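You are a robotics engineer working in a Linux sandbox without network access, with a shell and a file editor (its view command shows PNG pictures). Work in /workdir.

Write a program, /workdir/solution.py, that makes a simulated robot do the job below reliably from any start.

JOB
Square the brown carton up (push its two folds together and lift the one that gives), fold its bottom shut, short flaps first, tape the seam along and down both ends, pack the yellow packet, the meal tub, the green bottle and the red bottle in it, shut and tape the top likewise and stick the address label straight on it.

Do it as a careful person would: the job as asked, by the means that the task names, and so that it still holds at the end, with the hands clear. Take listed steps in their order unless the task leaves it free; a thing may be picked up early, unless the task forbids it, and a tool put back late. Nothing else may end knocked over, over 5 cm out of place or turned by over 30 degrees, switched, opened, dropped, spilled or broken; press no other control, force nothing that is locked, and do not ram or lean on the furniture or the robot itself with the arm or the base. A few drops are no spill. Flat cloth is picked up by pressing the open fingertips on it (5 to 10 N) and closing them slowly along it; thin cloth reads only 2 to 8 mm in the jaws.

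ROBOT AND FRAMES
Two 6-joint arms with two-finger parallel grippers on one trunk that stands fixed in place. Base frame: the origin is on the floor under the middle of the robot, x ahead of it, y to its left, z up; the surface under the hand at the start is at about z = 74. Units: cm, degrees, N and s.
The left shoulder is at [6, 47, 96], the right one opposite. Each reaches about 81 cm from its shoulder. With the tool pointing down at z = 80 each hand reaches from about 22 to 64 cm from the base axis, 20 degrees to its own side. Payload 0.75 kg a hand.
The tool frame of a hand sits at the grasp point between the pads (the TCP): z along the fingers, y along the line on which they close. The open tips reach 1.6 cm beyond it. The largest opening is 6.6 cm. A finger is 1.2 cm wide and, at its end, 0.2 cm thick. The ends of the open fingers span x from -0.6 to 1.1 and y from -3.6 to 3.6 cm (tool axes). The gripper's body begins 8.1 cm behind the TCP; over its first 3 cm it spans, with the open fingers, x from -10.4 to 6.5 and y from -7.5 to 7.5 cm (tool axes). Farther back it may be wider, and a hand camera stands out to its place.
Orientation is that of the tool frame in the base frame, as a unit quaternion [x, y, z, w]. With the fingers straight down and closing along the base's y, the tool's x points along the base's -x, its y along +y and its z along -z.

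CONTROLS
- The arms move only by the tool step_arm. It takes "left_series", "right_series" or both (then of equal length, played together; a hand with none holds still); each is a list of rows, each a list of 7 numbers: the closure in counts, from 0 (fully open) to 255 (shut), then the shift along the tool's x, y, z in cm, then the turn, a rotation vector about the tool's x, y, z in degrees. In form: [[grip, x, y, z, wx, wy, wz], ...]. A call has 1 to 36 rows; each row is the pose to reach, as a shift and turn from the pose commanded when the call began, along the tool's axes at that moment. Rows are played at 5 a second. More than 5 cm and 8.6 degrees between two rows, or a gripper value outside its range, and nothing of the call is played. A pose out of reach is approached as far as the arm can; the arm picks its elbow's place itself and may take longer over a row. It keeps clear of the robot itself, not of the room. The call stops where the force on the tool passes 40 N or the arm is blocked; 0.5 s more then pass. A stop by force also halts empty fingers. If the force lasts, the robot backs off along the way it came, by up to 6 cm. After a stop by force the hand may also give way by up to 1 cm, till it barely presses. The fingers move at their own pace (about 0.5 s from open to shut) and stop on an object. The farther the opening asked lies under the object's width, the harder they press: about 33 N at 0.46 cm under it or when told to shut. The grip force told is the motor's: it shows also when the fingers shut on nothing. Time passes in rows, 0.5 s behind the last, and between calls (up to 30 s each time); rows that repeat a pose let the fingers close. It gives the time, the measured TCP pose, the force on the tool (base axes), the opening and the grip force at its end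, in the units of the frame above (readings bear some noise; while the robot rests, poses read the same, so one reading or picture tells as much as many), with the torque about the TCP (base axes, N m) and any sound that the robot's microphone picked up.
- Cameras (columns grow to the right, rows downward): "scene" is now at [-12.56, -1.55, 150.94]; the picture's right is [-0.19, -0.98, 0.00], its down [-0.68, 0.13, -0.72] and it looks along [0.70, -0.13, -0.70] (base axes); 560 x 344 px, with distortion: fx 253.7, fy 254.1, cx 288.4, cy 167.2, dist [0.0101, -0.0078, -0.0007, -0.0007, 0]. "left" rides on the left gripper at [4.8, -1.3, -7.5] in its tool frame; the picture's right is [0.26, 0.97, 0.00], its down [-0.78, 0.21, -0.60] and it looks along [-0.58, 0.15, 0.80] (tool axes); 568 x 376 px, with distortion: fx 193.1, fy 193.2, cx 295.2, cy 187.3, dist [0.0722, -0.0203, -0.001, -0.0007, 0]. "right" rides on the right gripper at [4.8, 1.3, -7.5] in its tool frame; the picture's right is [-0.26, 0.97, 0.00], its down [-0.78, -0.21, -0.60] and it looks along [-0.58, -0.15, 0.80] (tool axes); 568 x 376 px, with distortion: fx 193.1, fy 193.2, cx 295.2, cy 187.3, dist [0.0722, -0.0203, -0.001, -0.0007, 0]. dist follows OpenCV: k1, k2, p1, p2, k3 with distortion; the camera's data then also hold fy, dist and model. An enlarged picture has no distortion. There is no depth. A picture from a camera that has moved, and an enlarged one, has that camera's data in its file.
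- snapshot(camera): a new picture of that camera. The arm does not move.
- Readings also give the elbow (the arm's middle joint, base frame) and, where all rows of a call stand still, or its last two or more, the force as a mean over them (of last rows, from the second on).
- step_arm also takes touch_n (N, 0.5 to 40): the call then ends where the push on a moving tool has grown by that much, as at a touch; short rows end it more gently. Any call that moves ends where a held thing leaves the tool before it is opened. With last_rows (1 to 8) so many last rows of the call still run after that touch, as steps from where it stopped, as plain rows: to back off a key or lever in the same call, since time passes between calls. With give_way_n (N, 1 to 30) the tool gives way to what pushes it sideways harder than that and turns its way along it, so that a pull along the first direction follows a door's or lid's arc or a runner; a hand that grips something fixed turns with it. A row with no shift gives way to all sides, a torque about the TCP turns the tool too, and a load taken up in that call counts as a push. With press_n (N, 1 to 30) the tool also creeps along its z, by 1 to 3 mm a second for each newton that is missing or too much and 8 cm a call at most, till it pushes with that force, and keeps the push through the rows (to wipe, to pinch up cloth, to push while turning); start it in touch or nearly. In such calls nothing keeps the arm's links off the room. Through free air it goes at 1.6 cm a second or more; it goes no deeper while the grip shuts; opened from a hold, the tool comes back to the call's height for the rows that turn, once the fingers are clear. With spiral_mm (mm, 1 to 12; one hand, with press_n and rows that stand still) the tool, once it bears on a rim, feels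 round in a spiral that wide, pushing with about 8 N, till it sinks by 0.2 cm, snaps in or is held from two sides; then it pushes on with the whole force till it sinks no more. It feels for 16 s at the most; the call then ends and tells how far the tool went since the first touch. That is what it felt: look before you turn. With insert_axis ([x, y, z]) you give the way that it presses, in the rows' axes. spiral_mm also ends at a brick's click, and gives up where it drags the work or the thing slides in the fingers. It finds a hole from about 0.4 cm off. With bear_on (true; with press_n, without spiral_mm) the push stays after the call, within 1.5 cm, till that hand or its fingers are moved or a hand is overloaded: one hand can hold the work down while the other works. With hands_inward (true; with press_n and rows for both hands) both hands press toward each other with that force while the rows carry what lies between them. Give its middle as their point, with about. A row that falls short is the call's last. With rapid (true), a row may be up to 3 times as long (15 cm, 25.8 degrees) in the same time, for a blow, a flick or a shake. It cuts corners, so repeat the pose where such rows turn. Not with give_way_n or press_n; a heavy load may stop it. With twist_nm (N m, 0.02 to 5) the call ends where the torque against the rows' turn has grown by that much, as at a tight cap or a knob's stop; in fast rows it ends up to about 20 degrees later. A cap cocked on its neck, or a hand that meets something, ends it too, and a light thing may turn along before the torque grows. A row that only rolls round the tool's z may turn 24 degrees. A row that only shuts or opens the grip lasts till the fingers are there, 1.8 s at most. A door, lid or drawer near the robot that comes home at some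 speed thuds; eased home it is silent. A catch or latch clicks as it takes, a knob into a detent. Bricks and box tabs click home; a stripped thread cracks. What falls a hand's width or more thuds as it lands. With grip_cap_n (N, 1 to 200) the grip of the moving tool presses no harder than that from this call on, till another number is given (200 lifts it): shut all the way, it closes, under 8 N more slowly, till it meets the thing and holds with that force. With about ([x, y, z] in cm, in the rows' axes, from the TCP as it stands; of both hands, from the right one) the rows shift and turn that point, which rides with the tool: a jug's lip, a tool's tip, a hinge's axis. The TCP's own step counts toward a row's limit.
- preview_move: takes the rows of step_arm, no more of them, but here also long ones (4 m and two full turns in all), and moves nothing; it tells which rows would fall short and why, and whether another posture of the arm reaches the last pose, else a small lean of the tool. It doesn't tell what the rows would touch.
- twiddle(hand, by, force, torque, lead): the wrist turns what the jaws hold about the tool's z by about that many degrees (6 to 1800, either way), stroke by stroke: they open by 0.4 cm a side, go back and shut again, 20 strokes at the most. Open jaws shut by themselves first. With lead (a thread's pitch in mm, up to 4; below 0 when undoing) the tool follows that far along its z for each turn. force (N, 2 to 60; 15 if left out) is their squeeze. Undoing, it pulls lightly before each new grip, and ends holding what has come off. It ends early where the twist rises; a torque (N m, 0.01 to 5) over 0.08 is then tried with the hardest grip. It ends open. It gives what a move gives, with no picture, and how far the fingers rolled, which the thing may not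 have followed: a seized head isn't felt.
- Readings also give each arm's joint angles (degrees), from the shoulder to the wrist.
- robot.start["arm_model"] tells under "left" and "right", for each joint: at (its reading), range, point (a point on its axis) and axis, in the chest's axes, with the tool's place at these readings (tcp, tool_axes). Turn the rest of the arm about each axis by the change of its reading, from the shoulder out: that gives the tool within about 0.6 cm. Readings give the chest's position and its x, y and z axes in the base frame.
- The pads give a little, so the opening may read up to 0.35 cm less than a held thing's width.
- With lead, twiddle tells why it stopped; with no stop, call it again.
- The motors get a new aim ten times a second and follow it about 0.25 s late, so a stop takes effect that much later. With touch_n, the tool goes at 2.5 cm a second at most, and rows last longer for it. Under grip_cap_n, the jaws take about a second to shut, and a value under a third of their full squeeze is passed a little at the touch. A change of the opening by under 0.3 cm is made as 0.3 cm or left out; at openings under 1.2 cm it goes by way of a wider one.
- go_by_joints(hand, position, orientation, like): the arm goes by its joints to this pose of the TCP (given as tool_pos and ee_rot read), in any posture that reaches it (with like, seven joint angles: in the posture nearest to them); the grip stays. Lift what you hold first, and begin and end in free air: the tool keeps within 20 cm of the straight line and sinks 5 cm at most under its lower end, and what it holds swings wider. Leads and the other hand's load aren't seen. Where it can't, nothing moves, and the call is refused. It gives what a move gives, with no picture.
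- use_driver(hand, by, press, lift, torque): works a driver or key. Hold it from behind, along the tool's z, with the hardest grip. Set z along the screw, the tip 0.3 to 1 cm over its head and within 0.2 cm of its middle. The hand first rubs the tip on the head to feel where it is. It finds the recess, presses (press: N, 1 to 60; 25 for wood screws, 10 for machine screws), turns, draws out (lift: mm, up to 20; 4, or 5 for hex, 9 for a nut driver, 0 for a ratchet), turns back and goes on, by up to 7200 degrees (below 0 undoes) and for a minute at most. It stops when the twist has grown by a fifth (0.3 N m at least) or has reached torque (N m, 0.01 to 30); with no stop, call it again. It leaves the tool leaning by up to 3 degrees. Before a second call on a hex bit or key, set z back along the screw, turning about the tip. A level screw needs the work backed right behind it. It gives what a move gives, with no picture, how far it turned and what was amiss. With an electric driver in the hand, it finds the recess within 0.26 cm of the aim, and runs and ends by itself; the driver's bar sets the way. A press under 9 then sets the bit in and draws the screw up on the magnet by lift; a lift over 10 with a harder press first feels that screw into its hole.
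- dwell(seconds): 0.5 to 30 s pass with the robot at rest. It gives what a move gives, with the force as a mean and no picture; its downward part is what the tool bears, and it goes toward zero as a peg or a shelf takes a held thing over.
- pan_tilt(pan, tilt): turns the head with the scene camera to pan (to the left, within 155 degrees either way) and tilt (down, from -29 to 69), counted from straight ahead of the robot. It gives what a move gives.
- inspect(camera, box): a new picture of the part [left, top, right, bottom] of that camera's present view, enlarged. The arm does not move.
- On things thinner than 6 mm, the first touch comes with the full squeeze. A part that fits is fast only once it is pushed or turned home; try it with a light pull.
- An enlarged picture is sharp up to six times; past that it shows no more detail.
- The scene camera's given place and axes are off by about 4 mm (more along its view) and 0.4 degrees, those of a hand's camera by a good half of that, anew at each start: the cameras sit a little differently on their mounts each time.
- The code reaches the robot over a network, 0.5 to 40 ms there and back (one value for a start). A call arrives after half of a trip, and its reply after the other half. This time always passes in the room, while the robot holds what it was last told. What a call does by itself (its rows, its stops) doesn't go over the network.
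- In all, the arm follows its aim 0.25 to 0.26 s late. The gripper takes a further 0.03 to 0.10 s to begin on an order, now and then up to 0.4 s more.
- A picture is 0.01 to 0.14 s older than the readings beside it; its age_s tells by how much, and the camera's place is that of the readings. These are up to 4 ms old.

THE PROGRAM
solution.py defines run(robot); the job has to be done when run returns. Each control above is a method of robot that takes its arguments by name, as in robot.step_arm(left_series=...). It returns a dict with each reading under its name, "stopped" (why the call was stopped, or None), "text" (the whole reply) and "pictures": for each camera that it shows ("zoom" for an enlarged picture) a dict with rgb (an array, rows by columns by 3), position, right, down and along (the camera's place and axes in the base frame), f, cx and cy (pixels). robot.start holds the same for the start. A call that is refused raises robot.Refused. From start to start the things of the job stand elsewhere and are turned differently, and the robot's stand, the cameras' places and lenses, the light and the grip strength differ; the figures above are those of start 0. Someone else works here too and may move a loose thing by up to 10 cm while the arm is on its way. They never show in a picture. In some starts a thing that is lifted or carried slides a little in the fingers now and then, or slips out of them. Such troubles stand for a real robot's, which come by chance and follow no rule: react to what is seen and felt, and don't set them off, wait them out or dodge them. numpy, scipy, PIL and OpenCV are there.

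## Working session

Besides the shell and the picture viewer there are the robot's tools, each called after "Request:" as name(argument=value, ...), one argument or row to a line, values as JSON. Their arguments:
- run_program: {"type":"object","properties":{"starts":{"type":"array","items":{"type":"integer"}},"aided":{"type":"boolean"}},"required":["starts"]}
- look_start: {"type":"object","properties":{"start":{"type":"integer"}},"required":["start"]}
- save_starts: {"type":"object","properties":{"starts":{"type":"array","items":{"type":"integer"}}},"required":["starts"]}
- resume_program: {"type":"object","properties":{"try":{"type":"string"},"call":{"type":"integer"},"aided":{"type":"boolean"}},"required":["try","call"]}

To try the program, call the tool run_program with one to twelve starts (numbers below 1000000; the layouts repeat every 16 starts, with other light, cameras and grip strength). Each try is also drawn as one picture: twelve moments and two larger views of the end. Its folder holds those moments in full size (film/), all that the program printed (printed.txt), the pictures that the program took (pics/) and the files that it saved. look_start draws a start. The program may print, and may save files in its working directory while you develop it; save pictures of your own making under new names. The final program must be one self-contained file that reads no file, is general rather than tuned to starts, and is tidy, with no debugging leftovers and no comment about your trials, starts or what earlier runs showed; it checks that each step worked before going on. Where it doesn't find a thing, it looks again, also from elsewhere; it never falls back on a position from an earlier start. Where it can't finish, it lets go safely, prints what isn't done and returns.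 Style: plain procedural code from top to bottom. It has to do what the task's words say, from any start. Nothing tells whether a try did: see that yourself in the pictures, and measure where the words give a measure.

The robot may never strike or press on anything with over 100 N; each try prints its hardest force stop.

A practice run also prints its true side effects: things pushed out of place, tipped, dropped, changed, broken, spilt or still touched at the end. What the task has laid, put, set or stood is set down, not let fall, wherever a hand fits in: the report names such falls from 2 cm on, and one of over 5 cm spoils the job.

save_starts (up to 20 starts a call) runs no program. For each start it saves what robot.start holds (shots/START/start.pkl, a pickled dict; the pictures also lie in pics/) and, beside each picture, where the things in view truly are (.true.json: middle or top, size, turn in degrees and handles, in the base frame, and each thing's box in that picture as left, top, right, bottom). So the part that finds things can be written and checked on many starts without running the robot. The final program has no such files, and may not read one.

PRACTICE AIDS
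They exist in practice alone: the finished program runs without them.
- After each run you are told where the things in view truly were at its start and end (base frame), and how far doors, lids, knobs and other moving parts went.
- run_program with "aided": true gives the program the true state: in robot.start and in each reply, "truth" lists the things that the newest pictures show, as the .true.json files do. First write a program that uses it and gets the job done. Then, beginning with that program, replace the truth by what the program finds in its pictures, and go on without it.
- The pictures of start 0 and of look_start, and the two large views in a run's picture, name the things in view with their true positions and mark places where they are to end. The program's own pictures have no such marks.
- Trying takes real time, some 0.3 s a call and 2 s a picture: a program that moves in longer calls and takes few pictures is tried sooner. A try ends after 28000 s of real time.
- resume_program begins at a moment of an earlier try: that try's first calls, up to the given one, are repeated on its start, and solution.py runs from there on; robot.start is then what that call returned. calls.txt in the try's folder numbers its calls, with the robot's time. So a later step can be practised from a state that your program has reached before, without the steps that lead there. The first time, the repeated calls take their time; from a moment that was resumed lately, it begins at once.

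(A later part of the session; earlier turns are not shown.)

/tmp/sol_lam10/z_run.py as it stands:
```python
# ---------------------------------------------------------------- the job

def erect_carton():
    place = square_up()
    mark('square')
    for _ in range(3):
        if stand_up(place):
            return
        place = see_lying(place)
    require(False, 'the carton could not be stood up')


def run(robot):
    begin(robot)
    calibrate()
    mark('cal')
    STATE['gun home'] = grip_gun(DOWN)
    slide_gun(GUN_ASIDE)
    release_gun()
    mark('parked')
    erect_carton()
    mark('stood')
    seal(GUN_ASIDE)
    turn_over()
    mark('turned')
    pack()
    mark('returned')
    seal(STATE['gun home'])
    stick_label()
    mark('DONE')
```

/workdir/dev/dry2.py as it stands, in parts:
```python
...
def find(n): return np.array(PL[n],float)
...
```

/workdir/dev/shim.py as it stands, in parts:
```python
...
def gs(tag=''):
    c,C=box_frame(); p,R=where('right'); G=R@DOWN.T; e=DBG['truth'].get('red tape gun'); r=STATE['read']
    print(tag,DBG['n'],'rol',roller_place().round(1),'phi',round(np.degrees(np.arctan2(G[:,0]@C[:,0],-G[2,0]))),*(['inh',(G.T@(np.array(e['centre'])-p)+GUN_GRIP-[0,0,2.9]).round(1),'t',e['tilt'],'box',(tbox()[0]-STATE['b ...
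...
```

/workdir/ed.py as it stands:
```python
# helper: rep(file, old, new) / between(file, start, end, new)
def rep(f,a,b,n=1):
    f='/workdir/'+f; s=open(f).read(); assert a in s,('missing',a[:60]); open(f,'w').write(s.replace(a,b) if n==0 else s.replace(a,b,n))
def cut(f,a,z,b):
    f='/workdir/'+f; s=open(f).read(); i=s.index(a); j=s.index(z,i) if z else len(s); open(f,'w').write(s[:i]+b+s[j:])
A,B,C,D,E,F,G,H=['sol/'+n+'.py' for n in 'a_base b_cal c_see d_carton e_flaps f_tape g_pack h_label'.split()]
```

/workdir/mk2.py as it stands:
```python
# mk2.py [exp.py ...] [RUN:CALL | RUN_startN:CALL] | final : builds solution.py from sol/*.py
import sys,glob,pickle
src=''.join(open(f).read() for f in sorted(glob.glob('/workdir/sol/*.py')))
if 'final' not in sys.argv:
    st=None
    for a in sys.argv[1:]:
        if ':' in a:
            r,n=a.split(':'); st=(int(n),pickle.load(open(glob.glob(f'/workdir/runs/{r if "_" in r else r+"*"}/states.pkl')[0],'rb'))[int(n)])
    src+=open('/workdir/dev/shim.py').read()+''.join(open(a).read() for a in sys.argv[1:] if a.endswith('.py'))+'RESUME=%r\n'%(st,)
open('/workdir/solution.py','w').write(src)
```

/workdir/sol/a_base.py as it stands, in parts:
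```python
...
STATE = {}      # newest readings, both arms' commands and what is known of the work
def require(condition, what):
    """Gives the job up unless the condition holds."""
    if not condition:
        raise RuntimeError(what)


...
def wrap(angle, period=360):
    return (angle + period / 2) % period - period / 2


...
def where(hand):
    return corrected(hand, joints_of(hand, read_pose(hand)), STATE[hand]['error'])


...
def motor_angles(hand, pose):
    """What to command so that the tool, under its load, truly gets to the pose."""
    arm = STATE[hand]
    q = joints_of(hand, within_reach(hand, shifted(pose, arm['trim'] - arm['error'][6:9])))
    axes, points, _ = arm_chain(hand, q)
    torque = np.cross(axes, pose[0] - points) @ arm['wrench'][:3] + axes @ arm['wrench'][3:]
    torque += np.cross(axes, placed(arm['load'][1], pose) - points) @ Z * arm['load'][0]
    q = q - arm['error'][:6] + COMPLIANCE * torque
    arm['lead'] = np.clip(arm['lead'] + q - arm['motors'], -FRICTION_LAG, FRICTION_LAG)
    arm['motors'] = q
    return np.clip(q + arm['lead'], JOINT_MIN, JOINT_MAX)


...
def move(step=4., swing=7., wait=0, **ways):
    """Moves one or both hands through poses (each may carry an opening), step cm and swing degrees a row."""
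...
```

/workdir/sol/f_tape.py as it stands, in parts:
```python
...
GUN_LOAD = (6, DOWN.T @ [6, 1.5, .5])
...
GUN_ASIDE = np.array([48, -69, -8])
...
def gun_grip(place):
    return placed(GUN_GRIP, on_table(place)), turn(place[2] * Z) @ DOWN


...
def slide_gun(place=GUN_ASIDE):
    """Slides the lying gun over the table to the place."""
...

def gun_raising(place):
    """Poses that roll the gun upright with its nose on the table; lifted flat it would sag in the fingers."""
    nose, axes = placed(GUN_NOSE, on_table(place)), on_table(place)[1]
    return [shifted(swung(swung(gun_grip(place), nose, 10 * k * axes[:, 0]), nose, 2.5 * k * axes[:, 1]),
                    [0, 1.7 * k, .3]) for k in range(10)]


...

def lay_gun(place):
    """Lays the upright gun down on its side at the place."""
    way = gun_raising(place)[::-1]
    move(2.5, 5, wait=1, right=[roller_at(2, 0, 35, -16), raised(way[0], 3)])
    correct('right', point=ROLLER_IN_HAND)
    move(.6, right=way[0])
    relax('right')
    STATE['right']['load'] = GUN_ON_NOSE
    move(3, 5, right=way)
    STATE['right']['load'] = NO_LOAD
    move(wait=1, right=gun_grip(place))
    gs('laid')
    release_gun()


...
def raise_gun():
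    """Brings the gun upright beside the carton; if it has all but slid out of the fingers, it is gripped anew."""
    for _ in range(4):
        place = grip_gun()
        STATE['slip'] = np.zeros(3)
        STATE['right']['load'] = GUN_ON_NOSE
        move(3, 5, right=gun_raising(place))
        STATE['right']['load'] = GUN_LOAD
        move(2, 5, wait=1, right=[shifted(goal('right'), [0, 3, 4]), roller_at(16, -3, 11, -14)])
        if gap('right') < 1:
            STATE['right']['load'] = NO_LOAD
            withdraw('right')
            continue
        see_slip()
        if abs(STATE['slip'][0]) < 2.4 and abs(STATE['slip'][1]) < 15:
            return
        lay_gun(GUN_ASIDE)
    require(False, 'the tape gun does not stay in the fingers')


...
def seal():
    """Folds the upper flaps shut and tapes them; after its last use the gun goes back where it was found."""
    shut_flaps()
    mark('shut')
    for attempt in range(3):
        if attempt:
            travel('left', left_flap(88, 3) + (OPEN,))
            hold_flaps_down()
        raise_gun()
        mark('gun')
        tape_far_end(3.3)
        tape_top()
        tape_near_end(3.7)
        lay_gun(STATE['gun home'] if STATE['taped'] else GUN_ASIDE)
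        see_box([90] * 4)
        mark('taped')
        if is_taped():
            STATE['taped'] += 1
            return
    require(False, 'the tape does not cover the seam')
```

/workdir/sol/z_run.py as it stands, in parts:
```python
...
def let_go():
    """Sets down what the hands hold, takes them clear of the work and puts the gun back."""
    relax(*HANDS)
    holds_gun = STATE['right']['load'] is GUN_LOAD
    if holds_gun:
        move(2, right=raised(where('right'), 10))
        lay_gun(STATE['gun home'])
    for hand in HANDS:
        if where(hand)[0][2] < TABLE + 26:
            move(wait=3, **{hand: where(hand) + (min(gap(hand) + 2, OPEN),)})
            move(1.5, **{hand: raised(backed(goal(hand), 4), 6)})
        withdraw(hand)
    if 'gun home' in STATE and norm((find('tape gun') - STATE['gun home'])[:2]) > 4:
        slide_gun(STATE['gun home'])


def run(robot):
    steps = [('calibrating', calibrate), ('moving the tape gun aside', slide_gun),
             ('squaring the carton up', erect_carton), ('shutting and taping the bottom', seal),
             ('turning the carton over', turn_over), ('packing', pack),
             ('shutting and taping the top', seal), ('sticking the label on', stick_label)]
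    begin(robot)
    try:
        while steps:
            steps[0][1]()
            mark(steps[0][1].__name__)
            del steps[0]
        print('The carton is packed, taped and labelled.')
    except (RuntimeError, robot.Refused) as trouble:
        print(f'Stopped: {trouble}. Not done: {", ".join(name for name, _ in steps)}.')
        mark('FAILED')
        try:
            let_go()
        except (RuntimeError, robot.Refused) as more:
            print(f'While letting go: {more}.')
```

```bash
cd /workdir && cat sol/g_pack.py
```

```text
# ---------------------------------------------------------------- turning the carton over

FLIP_SPOT = np.array([41, -15.5, 0])    # where the turned carton is set down, clear of the goods
PACK_SPOT = np.array([37.5, -4.5, 0])   # where the left hand reaches into it
HOLD_HEIGHT = 13.6                      # of the fingertips on the carton that stands on its top flaps
FULL_HEIGHT = 18.4


def on_walls(place, height, roll=0., out=0.):
    """Poses of both hands with their fingertips on the long walls of the rolled carton."""
    body = shifted(on_table(place), height * Z)[0], turn(place[2] * Z) @ turn(-roll * Y)
    slope = np.radians(26 * np.cos(np.radians(roll)) ** 3)
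    reach = SHORT / 2 + BOARD + .8 * abs(np.sin(slope)) + out
    return {hand: tip_at(placed(side * reach * Y, body), body[1] @ frame([0, -side, -np.tan(slope)], x=Z))
            for hand, side in zip(HANDS, (1, -1))}


def move_both(*steps, **pace):
    require(move(**pace, **{hand: [step[hand] for step in steps] for hand in HANDS}), 'the carton got stuck')


def turn_over():
    """Takes the carton between both hands, rolls it over and sets it on its taped bottom."""
    place, low = STATE['box'][:3], FULL_HEIGHT - HOLD_HEIGHT
    grip(left=0)
    move_both(on_walls(place, 28, out=5), on_walls(place, HOLD_HEIGHT + .7, out=1.5), wait=1)
    for hand in HANDS:
        correct(hand)
    move_both(on_walls(place, HOLD_HEIGHT), step=.5)
    for force in 5, 10:
        push('left', -force * Y)
        push('right', force * Y)
        move_both(on_walls(place, HOLD_HEIGHT))
    middle = (place + FLIP_SPOT) / 2
    move_both(on_walls(place, HOLD_HEIGHT + 2.5), on_walls(middle, 21), step=1)
    for hand in HANDS:
        correct(hand, (0, 0, 1))
    tr('up')
    move_both(*[on_walls(middle, 21, roll) for roll in range(5, 181, 5)], on_walls(FLIP_SPOT, 17, 180), step=1.5)
    move_both(on_walls(FLIP_SPOT, low + 2, 180), step=1.5)
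    tr('low')
    move_both(on_walls(FLIP_SPOT, low - .2, 180), step=.5, wait=1)
    for hand in HANDS:
        push(hand)
    move_both(on_walls(FLIP_SPOT, low, 180, 1.5), step=.5)
    move_both(on_walls(FLIP_SPOT, 15, 180, 2), on_walls(FLIP_SPOT, 26, 180, 5))
    STATE.update(box=np.r_[FLIP_SPOT, np.zeros(5)], height=TABLE + 10.4, clear=TABLE + 22)
    rest(*HANDS)
    see_box([0] * 4)


def on_long_flap(hand, outward=0.):
    """Pose that pinches the long flap on the hand's side, with the flap bent outward by this angle."""
    side = 1 if hand == 'left' else -1
    pose = on_box([-2 * (side > 0), side * (SHORT + BOARD) / 2, 4.4], lean(-25 * (side > 0), 0, x=-X))
    return about_crease(pose, [0, side * SHORT / 2, .4], -side * outward * X)


def pinch(hand, pose):
    travel(hand, backed(pose, 6) + (5.5,), TABLE + 22)
    settle(hand)
    move(1.5, **{hand: pose})
    grip(**{hand: 0})
    require(gap(hand) > .12, 'a top flap could not be gripped')


def unpinch():
    relax(*HANDS)
    grip(right=4.5)
    grip(left=4.5)
    move_both({hand: backed(goal(hand), 9) for hand in HANDS}, step=2)
    rest(*HANDS)


def spread_box():
    """Brings the carton within the left hand's reach and bends its right flap out of that hand's way."""
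    here = on_long_flap('right')
    there = carried(here, STATE['box'], PACK_SPOT)
    pinch('right', here)
    move(1.2, 2, right=[raised(here, 1.2), raised(there, 1.2)], wait=1)
    correct('right')
    move(.4, right=there)
    STATE['box'][:3] = PACK_SPOT
    see_box([0] * 4)
    pinch('left', on_long_flap('left'))
    push('left', -4 * Z)
    move(right=[about_crease(there, [0, -SHORT / 2, .4], angle * X) for angle in np.r_[5:91:5, 85:39:-5]])
    sh('bent'); tr()
    unpinch()
    see_box([0, 0, 0, -40])


def return_box():
    """Bends the spread flap back, past upright since it springs out again, and slides the carton back."""
    outward = -STATE['box'][7]
    pinch('right', on_long_flap('right', outward))
    move(right=[on_long_flap('right', angle) for angle in np.r_[outward:-22:-5, -22:9:5]])
    pinch('left', on_long_flap('left'))
    move_both({hand: raised(carried(goal(hand), STATE['box'], BOX_SPOT), .3) for hand in HANDS},
              step=.5, wait=1)
    STATE['box'][:3] = BOX_SPOT
    unpinch()
    see_box([0, 0, 0, -7])


# ---------------------------------------------------------------- packing

# Half length, half width and height of each thing.
SIZES = {'yellow packet': (3.75, 2.25, 3.5), 'meal tub': (2.6, 2.6, 4.5), 'green bottle': (2, 2, 8.5),
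         'red bottle': (2, 2, 8.5), 'label': (7, 6, 7.5)}
# Width and height of the grip, the hand's lean, and the thing's x, y and the hand's yaw in the carton.
GOODS = {'yellow packet': (4.4, 2.7, 21, (2.5, -3.1, 100)), 'meal tub': (5.2, 3.7, 21, (-3.1, -3.9, 72)),
         'green bottle': (2.5, 8.4, 36, (8.4, -4.4, 155)), 'red bottle': (2.5, 8.5, 4, (-8.5, -1.5, 0))}
GOODS_AREA = np.array([[46, 20], [18, 12]])     # its middle and half size
FLOOR = .75


def hand_points(opening):
    """Points on the fingers and on the gripper's body, in the tool frame."""
    def filled(*spans):
        return block(*[np.linspace(a, b, int(b - a) + 2) for a, b in spans])

    half = opening / 2
    fingers = [block((-.5 - 2.2 * t, 1 + 1.8 * t), (-half - .3 - 3.5 * t, half + .3 + 3.5 * t), (1.6 - 9 * t,))
               for t in np.linspace(0, 1, 10)]
    return np.vstack(fingers + [filled((-2.5, 2.5), (-7.5, 7.5), (-9, -8.1)),
                                filled((-10.4, -6), (-2.2, 2.2), (-12, -9.6)),
                                filled((4.5, 6.5), (-2.6, 2.6), (-9.5, -7.2)), drum((3.5, -12), (3.5, -17))])


def clearance(points, obstacles):
    """Least distance of the points from blocks on the table, each given as (place, size)."""
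    least = np.inf
    for place, size in obstacles:
        origin, axes = on_table(place)
        beyond = abs((points - origin) @ axes) - size
        least = min(least, (norm(np.maximum(beyond, 0)) + np.minimum(beyond.max(1), 0)).min())
    return least


def roomiest(point, yaws, slants, opening, obstacles, shift=0):
    """The room that the left hand has at the point and after the shift, and its pose with the most room."""
    points, now = hand_points(opening), joints_of('left', goal('left'))
    options = []
    for yaw, slant in itertools.product(yaws, slants):
        pose = point, turn(yaw * Z) @ lean(slant, 0, x=X)
        room = min(clearance(np.r_[placed(points, pose), placed(points, pose) + shift], obstacles), 2)
        room += min(reach_margin('left', pose), 0) / 5
        cost = abs(slant - slants[0]) / 12 + abs(joints_of('left', pose) - now).max() / 200
        options.append((room - cost, room, pose))
    return max(options, key=lambda option: option[0])[1:]


def plan_grip(name, place, obstacles):
    width, height, slant, _ = GOODS[name]
    yaws = place[2] + np.array([0, 180]) if name in YAWS else range(0, 360, 10)
    slants = slant + np.array([0, -6, 6, -12, 12] if height < 5 else [0])
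    return roomiest(placed(height * Z, on_table(place)), yaws, slants, min(width + 2, OPEN), obstacles)


def drag_clear(name, place, obstacles):
    """Slides a low thing away from its neighbours, with the fingertips on its top."""
    def merit(shift):
        track = np.vstack([placed(SHAPES[name][0][1], on_table(place + shift * t)) for t in (.3, .6, 1)])
        if clearance(track, obstacles) < .2 or (abs((place + shift)[:2] - GOODS_AREA[0]) > GOODS_AREA[1]).any():
            return -np.inf
        return min(plan_grip(name, place + shift, obstacles)[0], 1.5) - norm(shift) / 10

    shift = max(drum((3, 0), (6, 0))[::2], key=merit)
    top = placed((SIZES[name][2] + 1.6) * Z, on_table(place)) - unit(shift)
    _, pose = roomiest(top, range(0, 360, 20), (0, 12, 24), 1.5, obstacles, shift)
    print('NOTE drag', shift, _)
    travel('left', raised(pose, 5) + (1.5,))
    settle('left')
    move(1, left=pose)
    push('left', -5 * Z)
    move(.6, wait=1, left=[pose, pose, shifted(pose, shift + unit(shift))])
    relax('left')
    move(1, left=raised(where('left'), 4))
    withdraw('left')


def pick(name, neighbours, may_drag):
    """Grips the thing with the left hand and tells whether it is held."""
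    view = snapshot('scene')
    obstacles = [(search(view, other)[0], SIZES[other]) for other in neighbours]
    obstacles.append((STATE['box'], (LONG / 2 + BOARD, SHORT / 2 + BOARD, FULL_HEIGHT)))
    width, height = GOODS[name][:2]
    place = find(name)
    room, pose = plan_grip(name, place, obstacles)
    print('NOTE', name, 'room', round(room, 1), joints_of('left', pose).round())
    if room < .2 and height < 5 and may_drag:
        drag_clear(name, place, obstacles)
        return False
    far, near = raised(backed(pose, 4.5), 5) + (OPEN,), raised(pose, 3.5) + (min(width + 2, OPEN),)
    if approach('left', name, place, far, near) is None:
        return False
    for _ in range(2):
        settle('left')
    move(.8, wait=1, left=raised(goal('left'), -3.5))
    sh('pick',['left'])
    if where('left')[0][2] < TABLE + height + .9:
        settle('left')
        grip(left=0)
    return abs(gap('left') - width) < .6


def put_in(name):
    """Carries the gripped thing over the flaps and sets it on the carton's floor; tells whether it arrived."""
    width, height, slant, (x, y, yaw) = GOODS[name]

    def inside(up, share=1.):
        point = placed([x * share, y * share, FLOOR + height], on_table(STATE['box']))
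        return raised((point, box_frame()[1] @ turn(yaw * Z) @ lean(slant, 0, x=X)), up)

    taken = goal('left')
    move(2.5, 6, left=[raised(taken, up) for up in (4, 10, 16, 22)] + [inside(21, .7)], wait=1)
    if gap('left') < width - .8:
        return False
    correct('left')
    move(2, left=[inside(16, .7), inside(11, .75)], wait=1)
    correct('left')
    move(1.5, left=[inside(7, .9), inside(4.5)], wait=1)
    sh('in',['left'])
    correct('left', (1, 1, 0))
    for aside in (0, 0), (0, -.8), (-.7 * np.sign(x), -.4), (.7 * np.sign(x), -.4), (0, .8):
        if any(aside):
            move(1.5, left=inside(5))
        move(.8, wait=1, left=[shifted(inside(up), [*aside, 0]) for up in (4.5, -.1)])
        sh('down',['left'])
        if is_down('left', 1.2):
            break
    require(is_down('left', 4), f'there is no room for the {name}')
    zoom([*STATE['box'][:2],84],20)
    held = gap('left') > width - .8
    grip(left=min(width + 1, OPEN))
    move(1.5, left=[inside(3), inside(7, .85), inside(12, .7)])
    snapshot('left')
    move(left=inside(22 - height, .7))
    return held


def pack():
    spread_box()
    mark('spread')
    waiting = list(GOODS)
    while waiting:
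        name = waiting.pop(0)
        for attempt in range(7):
            if pick(name, waiting + ['label'], attempt < 4) and put_in(name):
                break
            grip(left=OPEN)
            withdraw('left')
        else:
            require(False, f'the {name} could not be packed')
        rest('left')
        see_box([0, 0, 0, -40])
    mark('packed')
    return_box()
```

```bash
cd /workdir && for d in runs/085*; do awk '/MARK packed/{f=1} f&&/^see/{gsub(/\[ */,"["); print}' $d/out.txt | sed -E 's/see \[([^]]*)\].*/\1/' | awk '{printf "(%s %s %s) ",$1,$2,$3}'; echo; done; cat sol/e_flaps.py; grep -n BOX_SPOT sol/*.py
```

```text
(42.2 -8.8 -7.4) (41.9 -8.6 -7.9) (42. -8.8 -9.1) (41.7 -8.9 -10.5) (41.7 -9. -9.7) (42. -8.6 -7.1) (41.8 -8.5 -7.2) (41.8 -8.5 -7.1) (41.6 -8.5 -7.1) (41.6 -8.6 -6.7) 
(42.5 -9.1 -7.) (42.7 -9.3 -7.9) (42.7 -9.2 -8.7) (42.5 -9.5 -10.1) (42.6 -9.4 -9.8) (42.9 -9. -6.6) (42.7 -9. -6.6) (42.6 -8.9 -6.7) (42.4 -8.9 -6.7) 
(42.2 -8.8 -6.5) (42. -8.7 -7.8) (42.3 -8.9 -8.1) (41.9 -9.4 -10.5) (42. -9.1 -9.9) (42. -8.7 -7.5) (41.9 -8.7 -7.6) (41.8 -8.7 -7.4) (41.7 -8.6 -7.4) (41.7 -8.4 -8.4) 
(42.8 -9.1 -7.2) (42.9 -8.8 -10.4) (42.9 -8.7 -11.1) (42.8 -8.8 -12.2) (42.9 -8.8 -11.8) (43. -8.4 -10.2) (42.6 -8.8 -8.3) (42.5 -8.7 -8.) (42.6 -8.8 -8.1) (42.5 -9. -8.) 
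(42.5 -8.6 -7.) (42.3 -8.7 -8.1) (42.5 -8.4 -8.3) (42.4 -8.8 -9.7) (42.4 -8.7 -9.) (42.6 -8.2 -6.3) (42.5 -8.4 -5.7) (42.4 -8.3 -5.8) (42.3 -8.3 -5.6) (42.3 -8.4 -5.7) 
(42.7 -8.9 -7.) (43. -8.7 -9.2) (43.3 -9. -10.5) (42.8 -9.3 -12.) (42.7 -9.1 -11.5) (42.7 -8.8 -10.4) (42.6 -8.8 -10.2) (42.5 -8.8 -10.2) (42.7 -8.9 -10.2) (42.5 -8.9 -9.8) 
(42.4 -9.2 -6.7) (42.3 -8.9 -8.4) (42.7 -9.1 -9.5) (42.6 -9.5 -11.3) (42.7 -9.6 -10.4) (42.6 -9.1 -7.6) (42.6 -9.2 -7.5) (42.4 -9.2 -7.3) (42.3 -9.1 -7.7) (42.2 -8.8 -8.) 
(42.5 -8.8 -6.9) (42.5 -8.8 -8.7) (42.8 -8.8 -9.8) (42.7 -9.2 -11.6) (42.7 -9.1 -11.1) (42.7 -8.9 -10.9) (42.5 -9.1 -9.6) (42.5 -9.1 -9.7) (42.6 -9.1 -9.6) (42.5 -8.9 -9.3) 
# ---------------------------------------------------------------- folding flaps

def about_crease(pose, point, vector):
    """The pose turned about a crease; point and turn are given in the box frame."""
    return swung(pose, placed(point, box_frame()), box_frame()[1] @ vector)


def flap_point(angle, radius):
    """How far in and how high a fingertip is that folds a flap; it starts near the flap's edge."""
    radius = np.interp(angle, [-20, 0, 45, 80], [6.6, 6.3, radius + .8, radius])
    return radius * np.sin(np.radians(angle)), radius * np.cos(np.radians(angle))


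def crease_short_flap(end):
    """Pinches the far (1) or near (-1) short flap and bends it in, since a new crease is stiff."""
    def at(height):
        pose = on_box([end * (LONG + BOARD) / 2, 3.4, height], lean(0, -24, x=-Y))
        return about_crease(pose, end * LONG / 2 * X, -STATE['box'][3] * Z)

    travel('right', backed(at(4.8), 5.5) + (4.5,))
    settle('right')
    move(1.5, right=at(4.8))
    grip(right=0)
    bends = [about_crease(at(4.8), end * LONG / 2 * X, -end * angle * Y) for angle in range(5, 51, 5)]
    move(right=bends + bends[:3:-1])
    grip(right=4.5)
    move(2, right=backed(goal('right'), 7))


def near_flap(angle, side=5.8, up=0., slant=55):
    inward, height = flap_point(angle, 4.5)
    return on_box([inward - LONG / 2, side, height + up], lean(-slant, 0, x=-X))


def far_flap(angle, side=2.5, up=0.):
    inward, height = flap_point(angle, 4.5)
    slants = [np.interp(angle, [0, 40, 80], course) for course in ([-5, -18, -8], [-30, -12, -12])]
    return on_box([LONG / 2 - inward, side, height + up], lean(*slants, x=-Y))


def right_flap(angle, up=0.):
    inward, height = flap_point(angle, 5.3)
    return on_box([1.5, inward - SHORT / 2, height + .4 + up], lean(15, -20, x=-Y))


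def left_flap(angle, up=0., back=0.):
    inward, height = flap_point(angle, 5)
    return on_box([-5 - back, SHORT / 2 - inward - 2.7, height + .4 + up], lean(-40, 30, x=[-1, .7, 0]))


def is_down(hand, slack=2.):
    return where(hand)[0][2] < goal(hand)[0][2] + slack


def fold_short_flaps():
    """Presses the near flap down with the left hand and the far one with the right hand."""
    for end in (1, -1):
        crease_short_flap(end)
        withdraw('right')
        see_box([20, 0, 10 - 10 * end, 0])
    mark('creased')
    angles = range(0, 96, 5)
    for _ in range(3):
        move(left=near_flap(-20, up=4) + (OPEN,), right=far_flap(-20, up=3) + (0,))
        steer([dict(left=near_flap(-5), right=far_flap(-5))])
        move(left=list(map(near_flap, angles)), right=list(map(far_flap, angles)))
        sh('95'); tr()
        move(1, right=far_flap(95, .8))
        if all(map(is_down, HANDS)):
            see_box([90, 0, 85, 0])
            return
        move(2, left=near_flap(40, up=8), right=far_flap(40, up=8))
        rest(*HANDS)
        see_box([35, 0, 35, 0])
    require(False, 'the short flaps do not go down')


def hold_flaps_down():
    move(1, left=left_flap(88))
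    push('left', -9 * Z)
    move(left=left_flap(88))
    sh('held'); tr()
    require(is_down('left'), 'the left flap does not go down')


def shut_flaps():
    """Folds the short flaps, then the long ones; the left hand is left holding them down.

    Pinched and half folded by the left hand, the left flap keeps both short flaps down
    while the right hand folds the right flap over them.
    """
    fold_short_flaps()
    move(.3, wait=2, left=near_flap(91, (SHORT + BOARD) / 2, slant=47) + (0,))
    corner = goal('left')
    push('left', -5 * Z)
    move(left=[about_crease(corner, [0, SHORT / 2, .4], angle * X) for angle in range(4, 49, 4)])
    sh('48'); tr()
    relax('right')
    move(right=[far_flap(60, -1, 8), right_flap(-28, 4) + (5,)])
    see_box([90, 45, 85, 0])
    move(2, right=right_flap(-25))
    hold = where('left')[0], goal('left')[1]
    steer([dict(left=hold, right=right_flap(angle)) for angle in (-8, 0, 10, 20, 30, 40, 50, 62, 75, 88)])
    push('right', -7 * Z)
    move(right=right_flap(88))
    require(is_down('right'), 'the right flap does not go down')
    see_box([90, 45, 90, 90])
    corner = where('left')[0], goal('left')[1]
    relax('left')
    move(left=[about_crease(corner, [0, SHORT / 2, .4], -angle * X) for angle in range(4, 29, 4)])
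    grip(left=3.5)
    move(1.5, left=backed(goal('left'), 11))
    move(left=left_flap(-20, 6, 10) + (OPEN,))
    see_box([90, 22, 90, 90])
    move(left=[left_flap(5, 5), left_flap(5)])
    steer([dict(left=left_flap(angle)) for angle in (20, 35, 50, 65, 80, 88)])
    hold_flaps_down()
    relax('right')
    move(2, right=raised(where('right'), 6))
    withdraw('right')
    see_box([90] * 4)


sol/d_carton.py:4:BOX_SPOT = np.array([43, -9, -7])       # where the carton stands to be shut and taped
sol/d_carton.py:125:    standing_at = placed([0, -SHORT / 2, DEEP + FLAP + 1.8], on_table(BOX_SPOT))
sol/d_carton.py:129:        point = pinch[0] + share * (np.r_[BOX_SPOT[:2] + [8, -6], 0] - pinch[0])
sol/d_carton.py:134:    middle = np.r_[BOX_SPOT[:2] + [.5, -6], 0]
sol/d_carton.py:136:    down = standing_at, turn(BOX_SPOT[2] * Z) @ DOWN
sol/d_carton.py:143:    STATE.update(box=np.r_[BOX_SPOT, 0, 0, 0, 0, 0], height=TABLE + 17.8, clear=TABLE + 29)
sol/g_pack.py:99:    move_both({hand: raised(carried(goal(hand), STATE['box'], BOX_SPOT), .3) for hand in HANDS},
sol/g_pack.py:101:    STATE['box'][:3] = BOX_SPOT
```

```bash
cd /workdir && grep -n "'taped'" sol/*.py dev/dry2.py | cut -c1-150; cat sol/c_see.py sol/d_carton.py sol/h_label.py
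```

```text
sol/c_see.py:222:    skew = 0 if STATE['taped'] else 4
sol/f_tape.py:251:        lay_gun(STATE['gun home'] if STATE['taped'] else GUN_ASIDE)
sol/f_tape.py:253:        mark('taped')
sol/f_tape.py:255:            STATE['taped'] += 1
# ---------------------------------------------------------------- finding things

def block(xs, ys, zs):
    return np.array(list(itertools.product(xs, ys, zs)), float)


def drum(*rings, middle=(0, 0)):
    """Points on rings given as (radius, height)."""
    return np.array([[middle[0] + r * np.cos(a), middle[1] + r * np.sin(a), z]
                     for r, z in rings for a in np.arange(20) * np.pi / 10])


def bottle(colour):
    return [(colour, drum((2.1, 0), (2.1, 5.8), (1.2, 7))), ('any', drum((2.1, 1.4), (2.1, 3.9))),
            (colour, drum((2.1, 3.9), (2.1, 5.8), (1.2, 7))), ('white', drum((1.2, 7.1), (1.2, 8.5)))]


# Coloured convex parts, painted in this order, about the middle of each thing's footprint.
SHAPES = {
    'yellow packet': [('any', block((-3.75, 3.75), (-2.25, 2.25), (0, 3.5))),
                      ('yellow', block((-3.75, 3.75), (-2.25, 2.25), (3.5,)))],
    'meal tub': [('any', drum((2.6, 0), (2.6, 3.5))), ('blue', drum((2.75, 3.5), (2.75, 4.5)))],
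    'green bottle': bottle('green'),
    'red bottle': bottle('red'),
    'label': [('dark', block((-2.8, 8.4), (-6, 6), (0, 7.4))), ('white', block((-5.7, 5.7), (-3.8, 3.8), (7.5,)))],
    'flat carton': [('card', block((-12.6, 12.6), (-37.1, .1), (.2, 1)))],
    'tape gun': [('tape', drum((5.35, .5), (5.35, 5.3), middle=(3.7, .9))),
                 ('red', drum((3.6, 5.3), middle=(3.7, .9))),
                 ('red', block((-15.2, -2.6), (-2.7, -.7), (1.3, 4.5)))]}
YAWS = {'yellow packet': range(0, 180, 30), 'label': range(-60, 61, 15), 'flat carton': range(-60, 61, 10),
        'tape gun': range(-90, 91, 12)}
AREAS = {'flat carton': ((47, -12), (24, 30)), 'label': ((53, 20), (16, 11)), 'tape gun': ((47, -45), (24, 36))}
LONG, SHORT, DEEP, FLAP, BOARD = 22., 15., 9.8, 7.5, .35


def colour_masks(view):
    """Pixels of each colour, judged against the green table, which takes out the camera's cast."""
    if 'masks' not in view:
        rgb = cv2.GaussianBlur(view['rgb'].astype(np.float32), (0, 0), .8) + 2
        red, blue, light = np.log(rgb[..., 0] / rgb[..., 1]), np.log(rgb[..., 2] / rgb[..., 1]), rgb.max(2)
        table, table_light = (red < -.04) & (red > -.42) & (blue < -.15) & (light > 30), 85
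        if table.sum() > 500:
            red -= np.clip(np.median(red[table]) + .19, -.12, .12)
            blue -= np.clip(np.median(blue[table]) + .34, -.12, .12)
            table_light = np.median(light[table])
        table = (red < -.07) & (red > -.42) & (blue < -.17)
        grey = (abs(red) < .22) & (blue > red - .62) & (blue < .18) & ~table
        white = grey & (light > 1.25 * table_light)
        view['masks'] = dict(
            table=table, white=white, dark=(grey & ~white) | (light < 18), any=~table,
            card=(red > .17) & (red < .7) & (blue < -.33) & (blue > -.75 - red) & (light > 18) & ~grey,
            tape=(red > .42) & (red < .9) & (blue < -.65 - red),
            yellow=(red > -.02) & (red < .47) & (blue < -.78 - .7 * red) & (light > 1.15 * table_light),
            red=(red > .9) | (red > .7) & (blue > -.55), green=(red < -.42) & (blue < -.1),
            blue=(blue > .15) & (blue > red + .28) & (light > 25))
    return view['masks']


def colour_score(view, colour):
    """Per pixel, how well it agrees with a part of this colour; dark pixels may be an arm in the way."""
    masks = colour_masks(view)
    if colour == 'any':
        return np.where(masks['table'], -.5, .2).astype(np.float32)
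    return np.select([masks[colour], masks['dark'], masks['table']], [1, -.1, -1], -.5).astype(np.float32)


def agreement(view, parts):
    """Sum of the pixel scores under the painted parts, and the number of these pixels."""
    scores = view.setdefault('scores', {})
    colours = list({colour: 0 for colour, _ in parts})
    canvas = np.zeros(view['rgb'].shape[:2], np.uint8)
    for colour, points in parts:
        outline = cv2.convexHull(np.rint(project(view, points) * 16).astype(np.int32))
        cv2.fillConvexPoly(canvas, outline, colours.index(colour) + 1, cv2.LINE_8, 4)
    left, top, width, height = cv2.boundingRect(canvas)
    window = np.s_[top:top + height, left:left + width]
    for colour in set(colours) - set(scores):
        scores[colour] = colour_score(view, colour)
    total = sum(scores[colour][window][canvas[window] == k + 1].sum() for k, colour in enumerate(colours))
    return float(total), cv2.countNonZero(canvas)


def fit(views, model, start, steps, doubt=0.):
    """The model's numbers that best explain the pictures, and the mean pixel score (1 at best).

    Leaving the start by a step has to gain more than the doubt, in pixels.
    """
    def score(numbers):
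        parts = model(numbers)
        stray = (numbers - start) / np.maximum(steps, 1e-6)
        return np.sum([agreement(view, parts) for view in views], 0) - [doubt * stray @ stray, 0]

    best = np.array(start, float)
    top = score(best)
    chance = np.random.default_rng(0)
    for size in .62 ** np.arange(9):
        for directions in np.eye(len(best)), np.linalg.qr(chance.normal(size=(len(best),) * 2))[0]:
            for stride in np.r_[directions, -directions] * steps * size:
                for _ in range(6):
                    trial = score(best + stride)
                    if trial[0] <= top[0]:
                        break
                    best, top = best + stride, trial
    return best, top[0] / max(top[1], 1)


def on_table(place):
    return np.array([place[0], place[1], TABLE]), turn(place[2] * Z)


def standing(shape, place):
    return [(colour, placed(points, on_table(place))) for colour, points in shape]


def refit(view, name, place):
    return fit([view], lambda numbers: standing(SHAPES[name], numbers), place, [1.2, 1.2, 6 * (name in YAWS)])


def search(view, name, area=None):
    """Best place (x, y, yaw) of a thing within an area (middle, half size), and its score."""
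    middle, span = area or AREAS.get(name, ((47, 16), (23, 18)))
    shape, yaws = SHAPES[name], YAWS.get(name, [0])
    grid = block(*[np.arange(m - s, m + s + .1, .8) for m, s in zip(middle, span)], (0,))
    chance = np.random.default_rng(0)
    probes = [(colour, chance.dirichlet([2 / len(points)] * len(points), 40) @ points)
              for colour, points in shape if colour != 'any']
    trials = []
    for yaw in yaws:
        total = np.zeros(len(grid))
        for colour, points in standing(probes, (0, 0, yaw)):
            pixels = project(view, grid[:, None] + points).astype(np.float32)
            hits = cv2.remap(colour_masks(view)[colour].astype(np.float32), pixels, None, cv2.INTER_NEAREST)
            total += np.log(hits.mean(1) + .05)
        place = np.r_[grid[total.argmax(), :2], yaw]
        trials.append((agreement(view, standing(shape, place))[0], tuple(place)))
    return refit(view, name, max(trials)[1])


def lying_carton(place):
    """The unfolded carton on its side, from its left fold's (x, y, yaw) and the angle at that fold."""
    up = turn(-np.clip(place[3], 0, 120) * X) @ [0, -SHORT, 0]
    corners = np.array([0 * Y, -LONG * Y, up - LONG * Y, up]) + BOARD * Z
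    parts = []
    for k, half in enumerate(DEEP / 2 + FLAP + np.array([.4, 0, .4, 0])):
        edge = corners[[k, (k + 1) % 4]]
        edge = edge + BOARD * unit(np.cross(X, edge[1] - edge[0]))
        parts.append(('card', np.r_[edge - half * X, edge + half * X]))
    return standing(parts, place)


def upright_carton(numbers, height):
    """The carton with its upper short creases at this height: x, y, yaw, skew, far, left, near, right flap."""
    skew = np.radians(numbers[3])
    across = SHORT / 2 * np.array([np.sin(skew), np.cos(skew), 0])
    corners = np.array([a * LONG / 2 * X + b * across for a, b in ((1, -1), (1, 1), (-1, 1), (-1, -1))])
    parts = []
    for k, fold in enumerate(np.radians(np.clip(numbers[4:], -80, 90))):
        edge = corners[[k, (k + 1) % 4]]
        outward = unit(np.cross(edge[1] - edge[0], Z))
        foot = edge + BOARD * outward
        crease = foot + (height - TABLE + .4 * (k % 2)) * Z
        parts.append(('card', np.r_[foot + .6 * (1 - k % 2) * Z, crease]))
        parts.append(('card', np.r_[crease, crease + FLAP * (np.cos(fold) * Z - np.sin(fold) * outward)]))
    return standing(parts, numbers)


def find(name):
    """Place of a thing on the table, by the head camera; turns the head if it is not seen at once."""
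    for pan in (PAN, PAN + 30, PAN - 30):
        if pan != PAN:
            call('pan_tilt', pan=pan, tilt=TILT)
        place, _ = search(snapshot('scene'), name)
        size = max(norm(points).max() for _, points in SHAPES[name])
        view = zoom(placed(SHAPES[name][0][1].mean(0), on_table(place)), min(12 + size, 29))
        place, score = refit(view, name, place)
        if pan != PAN:
            call('pan_tilt', pan=PAN, tilt=TILT)
            snapshot('scene')
        if score > .2:
            return place
    require(False, f'the {name} was not found')


def carried(pose, place, target):
    """The pose after what lies at place (x, y, yaw) has been moved to the target."""
    origin = on_table(place)[0]
    return shifted(swung(pose, origin, (target[2] - place[2]) * Z), on_table(target)[0] - origin) + pose[2:]


def approach(hand, name, place, far, near):
    """Brings the hand through two poses over a thing and returns its place as the hand's camera sees it.

    If the thing has been moved meanwhile, the hand is withdrawn and None is returned.
    """
    travel(hand, far)
    seen, score = refit(snapshot(hand), name, place)
    print('NOTE approach', DBG['n'], name, (seen - place).round(1), round(score, 2))
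    if score > .2 and (abs(seen - place) < [2.5, 2.5, 15]).all():
        move(2, wait=1, **{hand: carried(near, place, seen)})
        if agreement(snapshot(hand), standing(SHAPES[name], seen))[0] > 0:
            return seen
    withdraw(hand)
    return None


def see_lying(guess):
    view = zoom(placed([0, -15, 7], on_table(guess)), 32)
    starts = [np.r_[search(view, 'flat carton', (guess[:2], (14, 14)))[0], 2]]
    starts += [np.r_[guess[:3], angle] for angle in (35, 85, 110)]
    place, score = max((fit([view], lying_carton, start, [2, 4, 5, 10]) for start in starts),
                       key=lambda found: agreement(view, lying_carton(found[0]))[0])
    require(score > .3, 'the carton was lost from sight')
    return place


def see_box(flaps):
    """Updates the standing carton's place; its flaps are about as given (far, left, near, right)."""
    def model(numbers):
        return upright_carton(numbers, STATE['height'])

    view = zoom([*STATE['box'][:2], (TABLE + STATE['height']) / 2 + 3], 32)
    skew = 0 if STATE['taped'] else 4
    start, _ = fit([view], model, np.r_[STATE['box'][:4], flaps], [1.5, 1.5, 5, skew, 0, 0, 0, 0], 12)
    STATE['box'], score = fit([view], model, start, [.5, .5, 2, skew / 2, 6, 6, 6, 6], 12)
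    require(score > .12, 'the carton is not standing as it should')


def box_frame():
    """Origin in the middle between the upper short creases, x along the seam."""
    return shifted(on_table(STATE['box']), (STATE['height'] - TABLE) * Z)


def on_box(point, axes):
    """Pose with the fingertips at a point of the box frame, the axes given in that frame too."""
    return tip_at(placed(point, box_frame()), box_frame()[1] @ axes)


# ---------------------------------------------------------------- squaring the carton up

FOLD_SPOT = np.array([44, -10, 0])      # where the flat carton's left fold is brought: x, y, yaw
BOX_SPOT = np.array([43, -9, -7])       # where the carton stands to be shut and taped


def slide_carton(place):
    """Presses the lying carton flat and slides it to where both hands have room at its folds.

    It turns with the fingers only while it slides, so a short way gets a detour.
    """
    target = FOLD_SPOT + .1 * (FOLD_SPOT - place[:3])
    detour = (place[:3] + target) / 2 - max(6 - norm((target - place[:3])[:2]), 0) * Y
    spot = tip_at(placed([0, -18.5, 1.1], on_table(place)), turn(place[2] * Z) @ DOWN)
    travel('right', raised(spot, 3 + SHORT * np.sin(np.radians(place[3]))) + (OPEN,))
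    move(1, right=spot)
    push('right', -8 * Z)
    move(wait=1, right=spot)
    move(1.2, 2, right=[carried(spot, place, detour), carried(spot, place, target)])
    relax('right')
    move(1, right=raised(where('right'), 3 + place[3] / 4))
    withdraw('right')


def left_fold(place, slant, out=0., up=0.):
    """Left fingertips on the table against the left fold."""
    return tip_at(placed([0, out, up], on_table(place)), turn(place[2] * Z) @ lean(-12, slant, x=-X))


def open_carton(place):
    """Pushes the two folds together and lifts the right one; let go, it sinks part of the way back."""
    def fold(angle, radius=SHORT, up=.3):
        point = -LONG * Y + turn(-angle * X) @ [0, -radius, 0] + up * Z
        return tip_at(placed(point, on_table(place)), turn(place[2] * Z) @ lean(0, -30, y=-X))

    move(left=[left_fold(place, 40, 0, 18) + (0,), left_fold(place, 40, 1.5, 3)],
         right=[fold(0, 17, 18) + (OPEN,), fold(0, 17, 3)])
    for hand in HANDS:
        correct(hand)
    move(1, left=left_fold(place, 40, 1.5), right=fold(0, 17, .1))
    for angles in (0, 0, 0), (4, 8, 12, 16, 20), (25, 30, 35, 40), (46, 52, 58, 64), (70, 76, 82, 86):
        force = turn(place[2] * Z) @ turn(-np.mean(angles) * X) @ Y * np.interp(angles[0], [0, 70], [13, 7])
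        push('right', force)
        push('left', -1.1 * force * [1, 1, 0] - [0, 1, 3])
        move(1.6, left=left_fold(place, 40), right=[fold(angle) for angle in angles])
    call('dwell', seconds=15)
    relax(*HANDS)
    move(1.2, left=left_fold(place, 40), right=[fold(angle, 14.5) for angle in range(78, 29, -8)] + [fold(27, 19)])
    move(left=[left_fold(place, 40, 2, 1), left_fold(place, 40, 8, 20)], right=fold(25, 21, 12))
    rest(*HANDS)


def overbend_walls(place, seconds):
    """Takes the raised fold in the jaws and holds the walls far past square, since the creases spring back."""
    def fold(angle):
        slant = np.radians(min(90 - angle / 2, 58))
        lower_tip = turn(-angle * X) @ [0, np.interp(angle, [45, 90], [1.4, 2.2]), -BOARD]
        spread = (.4 - lower_tip[2]) / np.sin(slant)
        point = -LONG * Y + BOARD * Z + turn(-angle * X) @ [0, -SHORT, 0]
        point += lower_tip + spread / 2 * np.array([0, np.cos(slant), np.sin(slant)])
        axes = turn(place[2] * Z) @ lean(0, -np.degrees(slant), x=-X)
        return tip_at(placed(point, on_table(place)), axes) + (max(spread - .1, 1.3),)

    def roll(first, last, leftward, downward):
        push('right', leftward * Y - downward * Z)
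        move(1.2, right=[fold(angle) for angle in np.linspace(first, last, int(abs(last - first) / 4) + 2)])
        sh('roll', ['right']); tr()

    start = place[3] - np.interp(place[3], [30, 80], [2, 0])
    move(wait=1, left=[left_fold(place, 45, 4, 18) + (0,), left_fold(place, 45, 2, 3)],
         right=[raised(backed(fold(start), 8), 5) + (OPEN,), backed(fold(start), 5)])
    for hand in HANDS:
        correct(hand)
    move(1, wait=2, left=[left_fold(place, 45, 1.5), left_fold(place, 45)], right=[fold(start)[:2], fold(start)])
    push('left', -5 * Y - 3 * Z)
    roll(start, max(start, 80), 6, 1)
    roll(max(start, 84), 100, 7, 21)
    relax('left')
    move(2.5, left=[left_fold(place, 46, 2, .7), left_fold(place, 43, 5.5, 5), left_fold(place, 45, 9, 20)],
         right=[fold(angle) for angle in (103, 107, 114)])
    rest('left')
    if see_lying(place)[3] > 95:
        roll(114, 139, 3, 7)
        call('dwell', seconds=seconds)
        roll(139, 104, 0, 3)
    roll(104, 84, -1, -3)
    relax('right')
    move(1.5, right=backed(fold(80), 7))
    rest('right')


def square_up():
    """Turns the flat carton into a square tube that lies on its side, and returns its place."""
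    place = np.r_[find('flat carton'), 2]
    for _ in range(9):
        if place[3] < 45 and (abs(place[:3] - FOLD_SPOT) > np.array([2.5, 2, 7]) * (1 + place[3] / 30)).any():
            slide_carton(place)
        elif place[3] < 16:
            open_carton(place)
        else:
            overbend_walls(place, float(np.clip(3 * (91 - place[3]), 5, 24)))
        place = see_lying(place)
        tr(f'lying {place.round(1)}')
        if place[3] > 88:
            return place
    require(False, 'the carton could not be squared up')


def stand_up(place):
    """Takes the lying tube by its upper sheet and stands it on its top flaps."""
    table, angle = on_table(place), np.radians(place[3])
    pinch = (placed([-1.4 - DEEP / 2, -LONG / 2 - SHORT * np.cos(angle), SHORT * np.sin(angle) + .55], table),
             table[1] @ frame(X, x=-Y))
    before = backed(pinch, 9.5)[0], turn(15 * Y) @ pinch[1]
    travel('right', shifted(before, [0, -8, 10]) + (5,))
    move(right=before)
    settle('right')
    move(2, right=pinch)
    grip(right=0)
    if gap('right') < .15:
        grip(right=5)
        move(2, right=before)
        withdraw('right')
        return False
    standing_at = placed([0, -SHORT / 2, DEEP + FLAP + 1.8], on_table(BOX_SPOT))

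    def lifted(share):
        pitch = np.radians(90 * share)
        point = pinch[0] + share * (np.r_[BOX_SPOT[:2] + [8, -6], 0] - pinch[0])
        point[2] = TABLE + 15.6 * np.cos(pitch) + 17.3 * np.sin(pitch) + 3
        return point, turn(place[2] * (1 - share) * Z) @ turn(90 * share * Y) @ frame(X, x=-Y)

    way = [lifted(share) for share in np.linspace(0, 1, 13)]
    middle = np.r_[BOX_SPOT[:2] + [.5, -6], 0]
    way += [swung(way[-1], middle, -yaw * Z) for yaw in range(6, 91, 6)]
    down = standing_at, turn(BOX_SPOT[2] * Z) @ DOWN
    move(right=way + [raised(down, 2)], wait=1)
    correct('right')
    move(.5, right=down, wait=1)
    tr()
    grip(right=3)
    move(2, right=raised(down, 12))
    STATE.update(box=np.r_[BOX_SPOT, 0, 0, 0, 0, 0], height=TABLE + 17.8, clear=TABLE + 29)
    rest('right')
    see_box([0] * 4)
    return True


def erect_carton():
    place = square_up()
    mark('square')
    for _ in range(3):
        if stand_up(place):
            return
        place = see_lying(place)
    require(False, 'the carton could not be stood up')


# ---------------------------------------------------------------- the label

LABEL_SPOT = np.array([0, 3.3, .6])     # in the box frame
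LABEL_GRIP = -4.3                       # where the fingertips hold it, from its middle
FLAT_LABEL = (-5.7, 0), (5.7, 0)        # side views, as (along, up)
HANGING_LABEL = (-5.7, .2), (-2, -.7), (1.5, -2.3), (4.6, -4.2)


def on_label(label, along, up, pitch):
    """The left hand's pose for the label's near end; label is the pose of its middle when flat."""
    return tip_at(placed([LABEL_GRIP + along, 0, up], label), label[1] @ turn(pitch * Y) @ frame(X, x=Y))


def peel_label():
    """Peels the label off by the end that stands over the feeder's bar; tells whether it got there."""
    def on_feeder(place, *grip_pose):
        return on_label(raised(on_table(place), 7.5), *grip_pose)

    place = find('label')
    place = approach('left', 'label', place, on_feeder(place, -3, 6, 40) + (OPEN,), on_feeder(place, -5, 3, 25))
    if place is None:
        return False
    move(2, wait=2, left=on_feeder(place, -4, 0, 18) + (3,))
    for _ in range(2):
        settle('left')
    move(1, wait=1, left=on_feeder(place, 0, 0, 18))
    settle('left')
    grip(left=0)
    move(.6, 3, left=[on_feeder(place, 1.2, 3.5, 30), on_feeder(place, 3, 7.5, 30), on_feeder(place, 3, 13, 10)])
    return True


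def see_label(label, profile):
    """The label's shift along and across and its turn from the given pose, or None if it is not there.

    The profile gives points (along, up) of its side view.
    """
    def model(numbers):
        points = np.array([[along, side, up * numbers[3]] for along, up in profile for side in (-3.8, 3.8)])
        return [('white', placed(points @ turn(numbers[2] * Z).T + [*numbers[:2], 0], label))]

    numbers, score = fit([zoom(label[0], 15)], model, [0, 0, 0, 1], [1, 1, 5, .1], 10)
    print('NOTE label', numbers, score)
    return numbers[:3] if score > .25 else None


def lay_label(held):
    """Lays the held label on the carton, far end first, and presses it down from end to end."""
    def dabs(*alongs):
        return [on_box(LABEL_SPOT + [along, side, up], lean(0, -25, x=-Y))
                for along in alongs for side in (-2.2, 2.2) for up in (1.2, .3, -.4, -.4, -.4, 1.2)]

    move(.5, 3, left=[on_label(held, 1, 4.3, 10), on_label(held, .4, 2.6, 11)])
    correct('left')
    move(.5, 3, left=on_label(held, .1, .7, 22))
    travel('right', raised(dabs(3.9)[0], 2) + (2,), TABLE + 20)
    settle('right')
    move(1.7, right=dabs(3.9, 2.8)[:-1])
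    sh('dab')
    move(wait=2, left=on_label(held, .1, 1.4, 22) + (1.5,))
    move(.7, left=[on_label(held, -2, 1.4, 22), on_label(held, -5, 2, 22), on_label(held, -8, 6, 22)])
    withdraw('left')
    move(1.7, right=dabs(2.8)[-1:] + dabs(-.6, -1.7, -3, -4.1))
    withdraw('right')


def stick_label():
    spot = placed(LABEL_SPOT, box_frame()), box_frame()[1]
    off = None
    for _ in range(4):
        if not peel_label():
            continue
        move(2.5, wait=1, left=[on_label(spot, 1, 11, 10), on_label(spot, 1, 6.5, 10)])
        settle('left')
        off = see_label((placed([1, 0, 6.5], spot), spot[1]), HANGING_LABEL)
        if off is not None:
            break
        withdraw('left')
    require(off is not None, 'the label could not be picked up')
    axes = spot[1] @ turn(-off[2] * Z)
    lay_label((spot[0] - axes[:, 1] * off[1], axes))
    see_box([90] * 4)
    off = see_label((placed(LABEL_SPOT, box_frame()), box_frame()[1]), FLAT_LABEL)
    e=DBG['truth'].get('address label'); e and print('LABEL', (turn(-tbox()[0][2]*Z)@(e['centre']-np.r_[tbox()[0][:2],85])).round(1), round(wrap(e['yaw']-tbox()[0][2],90)),e['tilt'])
    require(off is not None and abs(off[2]) < 6, 'the label is not straight on the carton')
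```

```bash
cd /workdir && cat > /tmp/e.py <<'EOF'
exec(open('ed.py').read())
R='sol/z_run.py'
rep(G,"HOLD_HEIGHT = 13.6 ","SHUT_SPOT = np.array([43.3, -9, -2])    # where its top is shut and taped\nHOLD_HEIGHT = 13.6 ")
rep(G,"BOX_SPOT","SHUT_SPOT",0)
rep(D,"# where the carton stands to be shut and taped","# where its bottom is shut and taped")
rep(A,"""    arm['lead'] = np.clip(""","""    unbroken = arm['motors'] + wrap(q - arm['motors'])
    q = np.where(abs(unbroken) < 200, unbroken, q)
    arm['lead'] = np.clip(""")
rep(F,'''def lay_gun(place):
    """Lays the upright gun down on its side at the place."""
    way = gun_raising(place)[::-1]''','''def lay_gun():
    """Lays the upright gun down on its side, out of the carton's way."""
    way = gun_raising(GUN_ASIDE)[::-1]''')
rep(F,"""    move(wait=1, right=gun_grip(place))
    gs('laid')""","""    move(wait=1, right=gun_grip(GUN_ASIDE))
    gs('laid')""")
rep(F,"lay_gun(GUN_ASIDE)","lay_gun()")
rep(F,"lay_gun(STATE['gun home'] if STATE['taped'] else GUN_ASIDE)","lay_gun()")
rep(F,"STATE['taped'] += 1","STATE['taped'] = True")
rep(A,"taped=0","taped=False")
rep(F,"tapes them; after its last use the gun goes back where it was found.","tapes them.")
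rep(F,'''def gun_raising(place):''','''def put_gun_back():
    """Slides the gun back to where it was found."""
    for _ in range(3):
        if 'gun home' not in STATE or (abs(find('tape gun') - STATE['gun home']) < [2.5, 2.5, 15]).all():
            return
        slide_gun(STATE['gun home'])
    require(False, 'the tape gun is not back in its place')


def gun_raising(place):''')
rep(R,"""    holds_gun = STATE['right']['load'] is GUN_LOAD
    if holds_gun:""","""    if STATE['right']['load'] is GUN_LOAD:""")
rep(R,"lay_gun(STATE['gun home'])","lay_gun()")
cut(R,"    if 'gun home' in STATE","\n\ndef run","    put_gun_back()\n")
rep(R,"('sticking the label on', stick_label)]","('sticking the label on', stick_label),\n             ('putting the tape gun back', put_gun_back)]")
EOF
python3 /tmp/e.py; python3 mk2.py && python3 dev/dry2.py 2>&1 | grep -v MARK | tail -12
```

```text
REACH left 324 shut_flaps:975 [-75.  74.  23.  60. 103. -48.] 60.3
REACH left 328 steer:324 [-76.  76.  20.  60. 104. -47.] 60.4
REACH left 329 steer:324 [-76.  76.  19.  60. 104. -47.] 60.6
REACH left 330 steer:324 [-76.  76.  19.  60. 104. -47.] 60.6
REACH left 331 steer:324 [-76.  76.  19.  60. 104. -47.] 60.6
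REACH left 332 steer:324 [-76.  76.  19.  60. 104. -47.] 60.6
REACH left 333 steer:324 [-76.  76.  19.  60. 104. -47.] 60.6
REACH left 334 steer:324 [-76.  76.  19.  60. 104. -47.] 60.6
REACH left 335 steer:324 [-76.  76.  19.  60. 104. -47.] 60.6
REACH left 336 steer:324 [-76.  76.  19.  60. 104. -47.] 60.6
REACH left 337 steer:324 [-76.  76.  19.  60. 104. -47.] 60.6
CLEAR 373 ['seal:1260', 'tape_top:1200', 'send_rows:223'] hands 1.9 table 9.7
```

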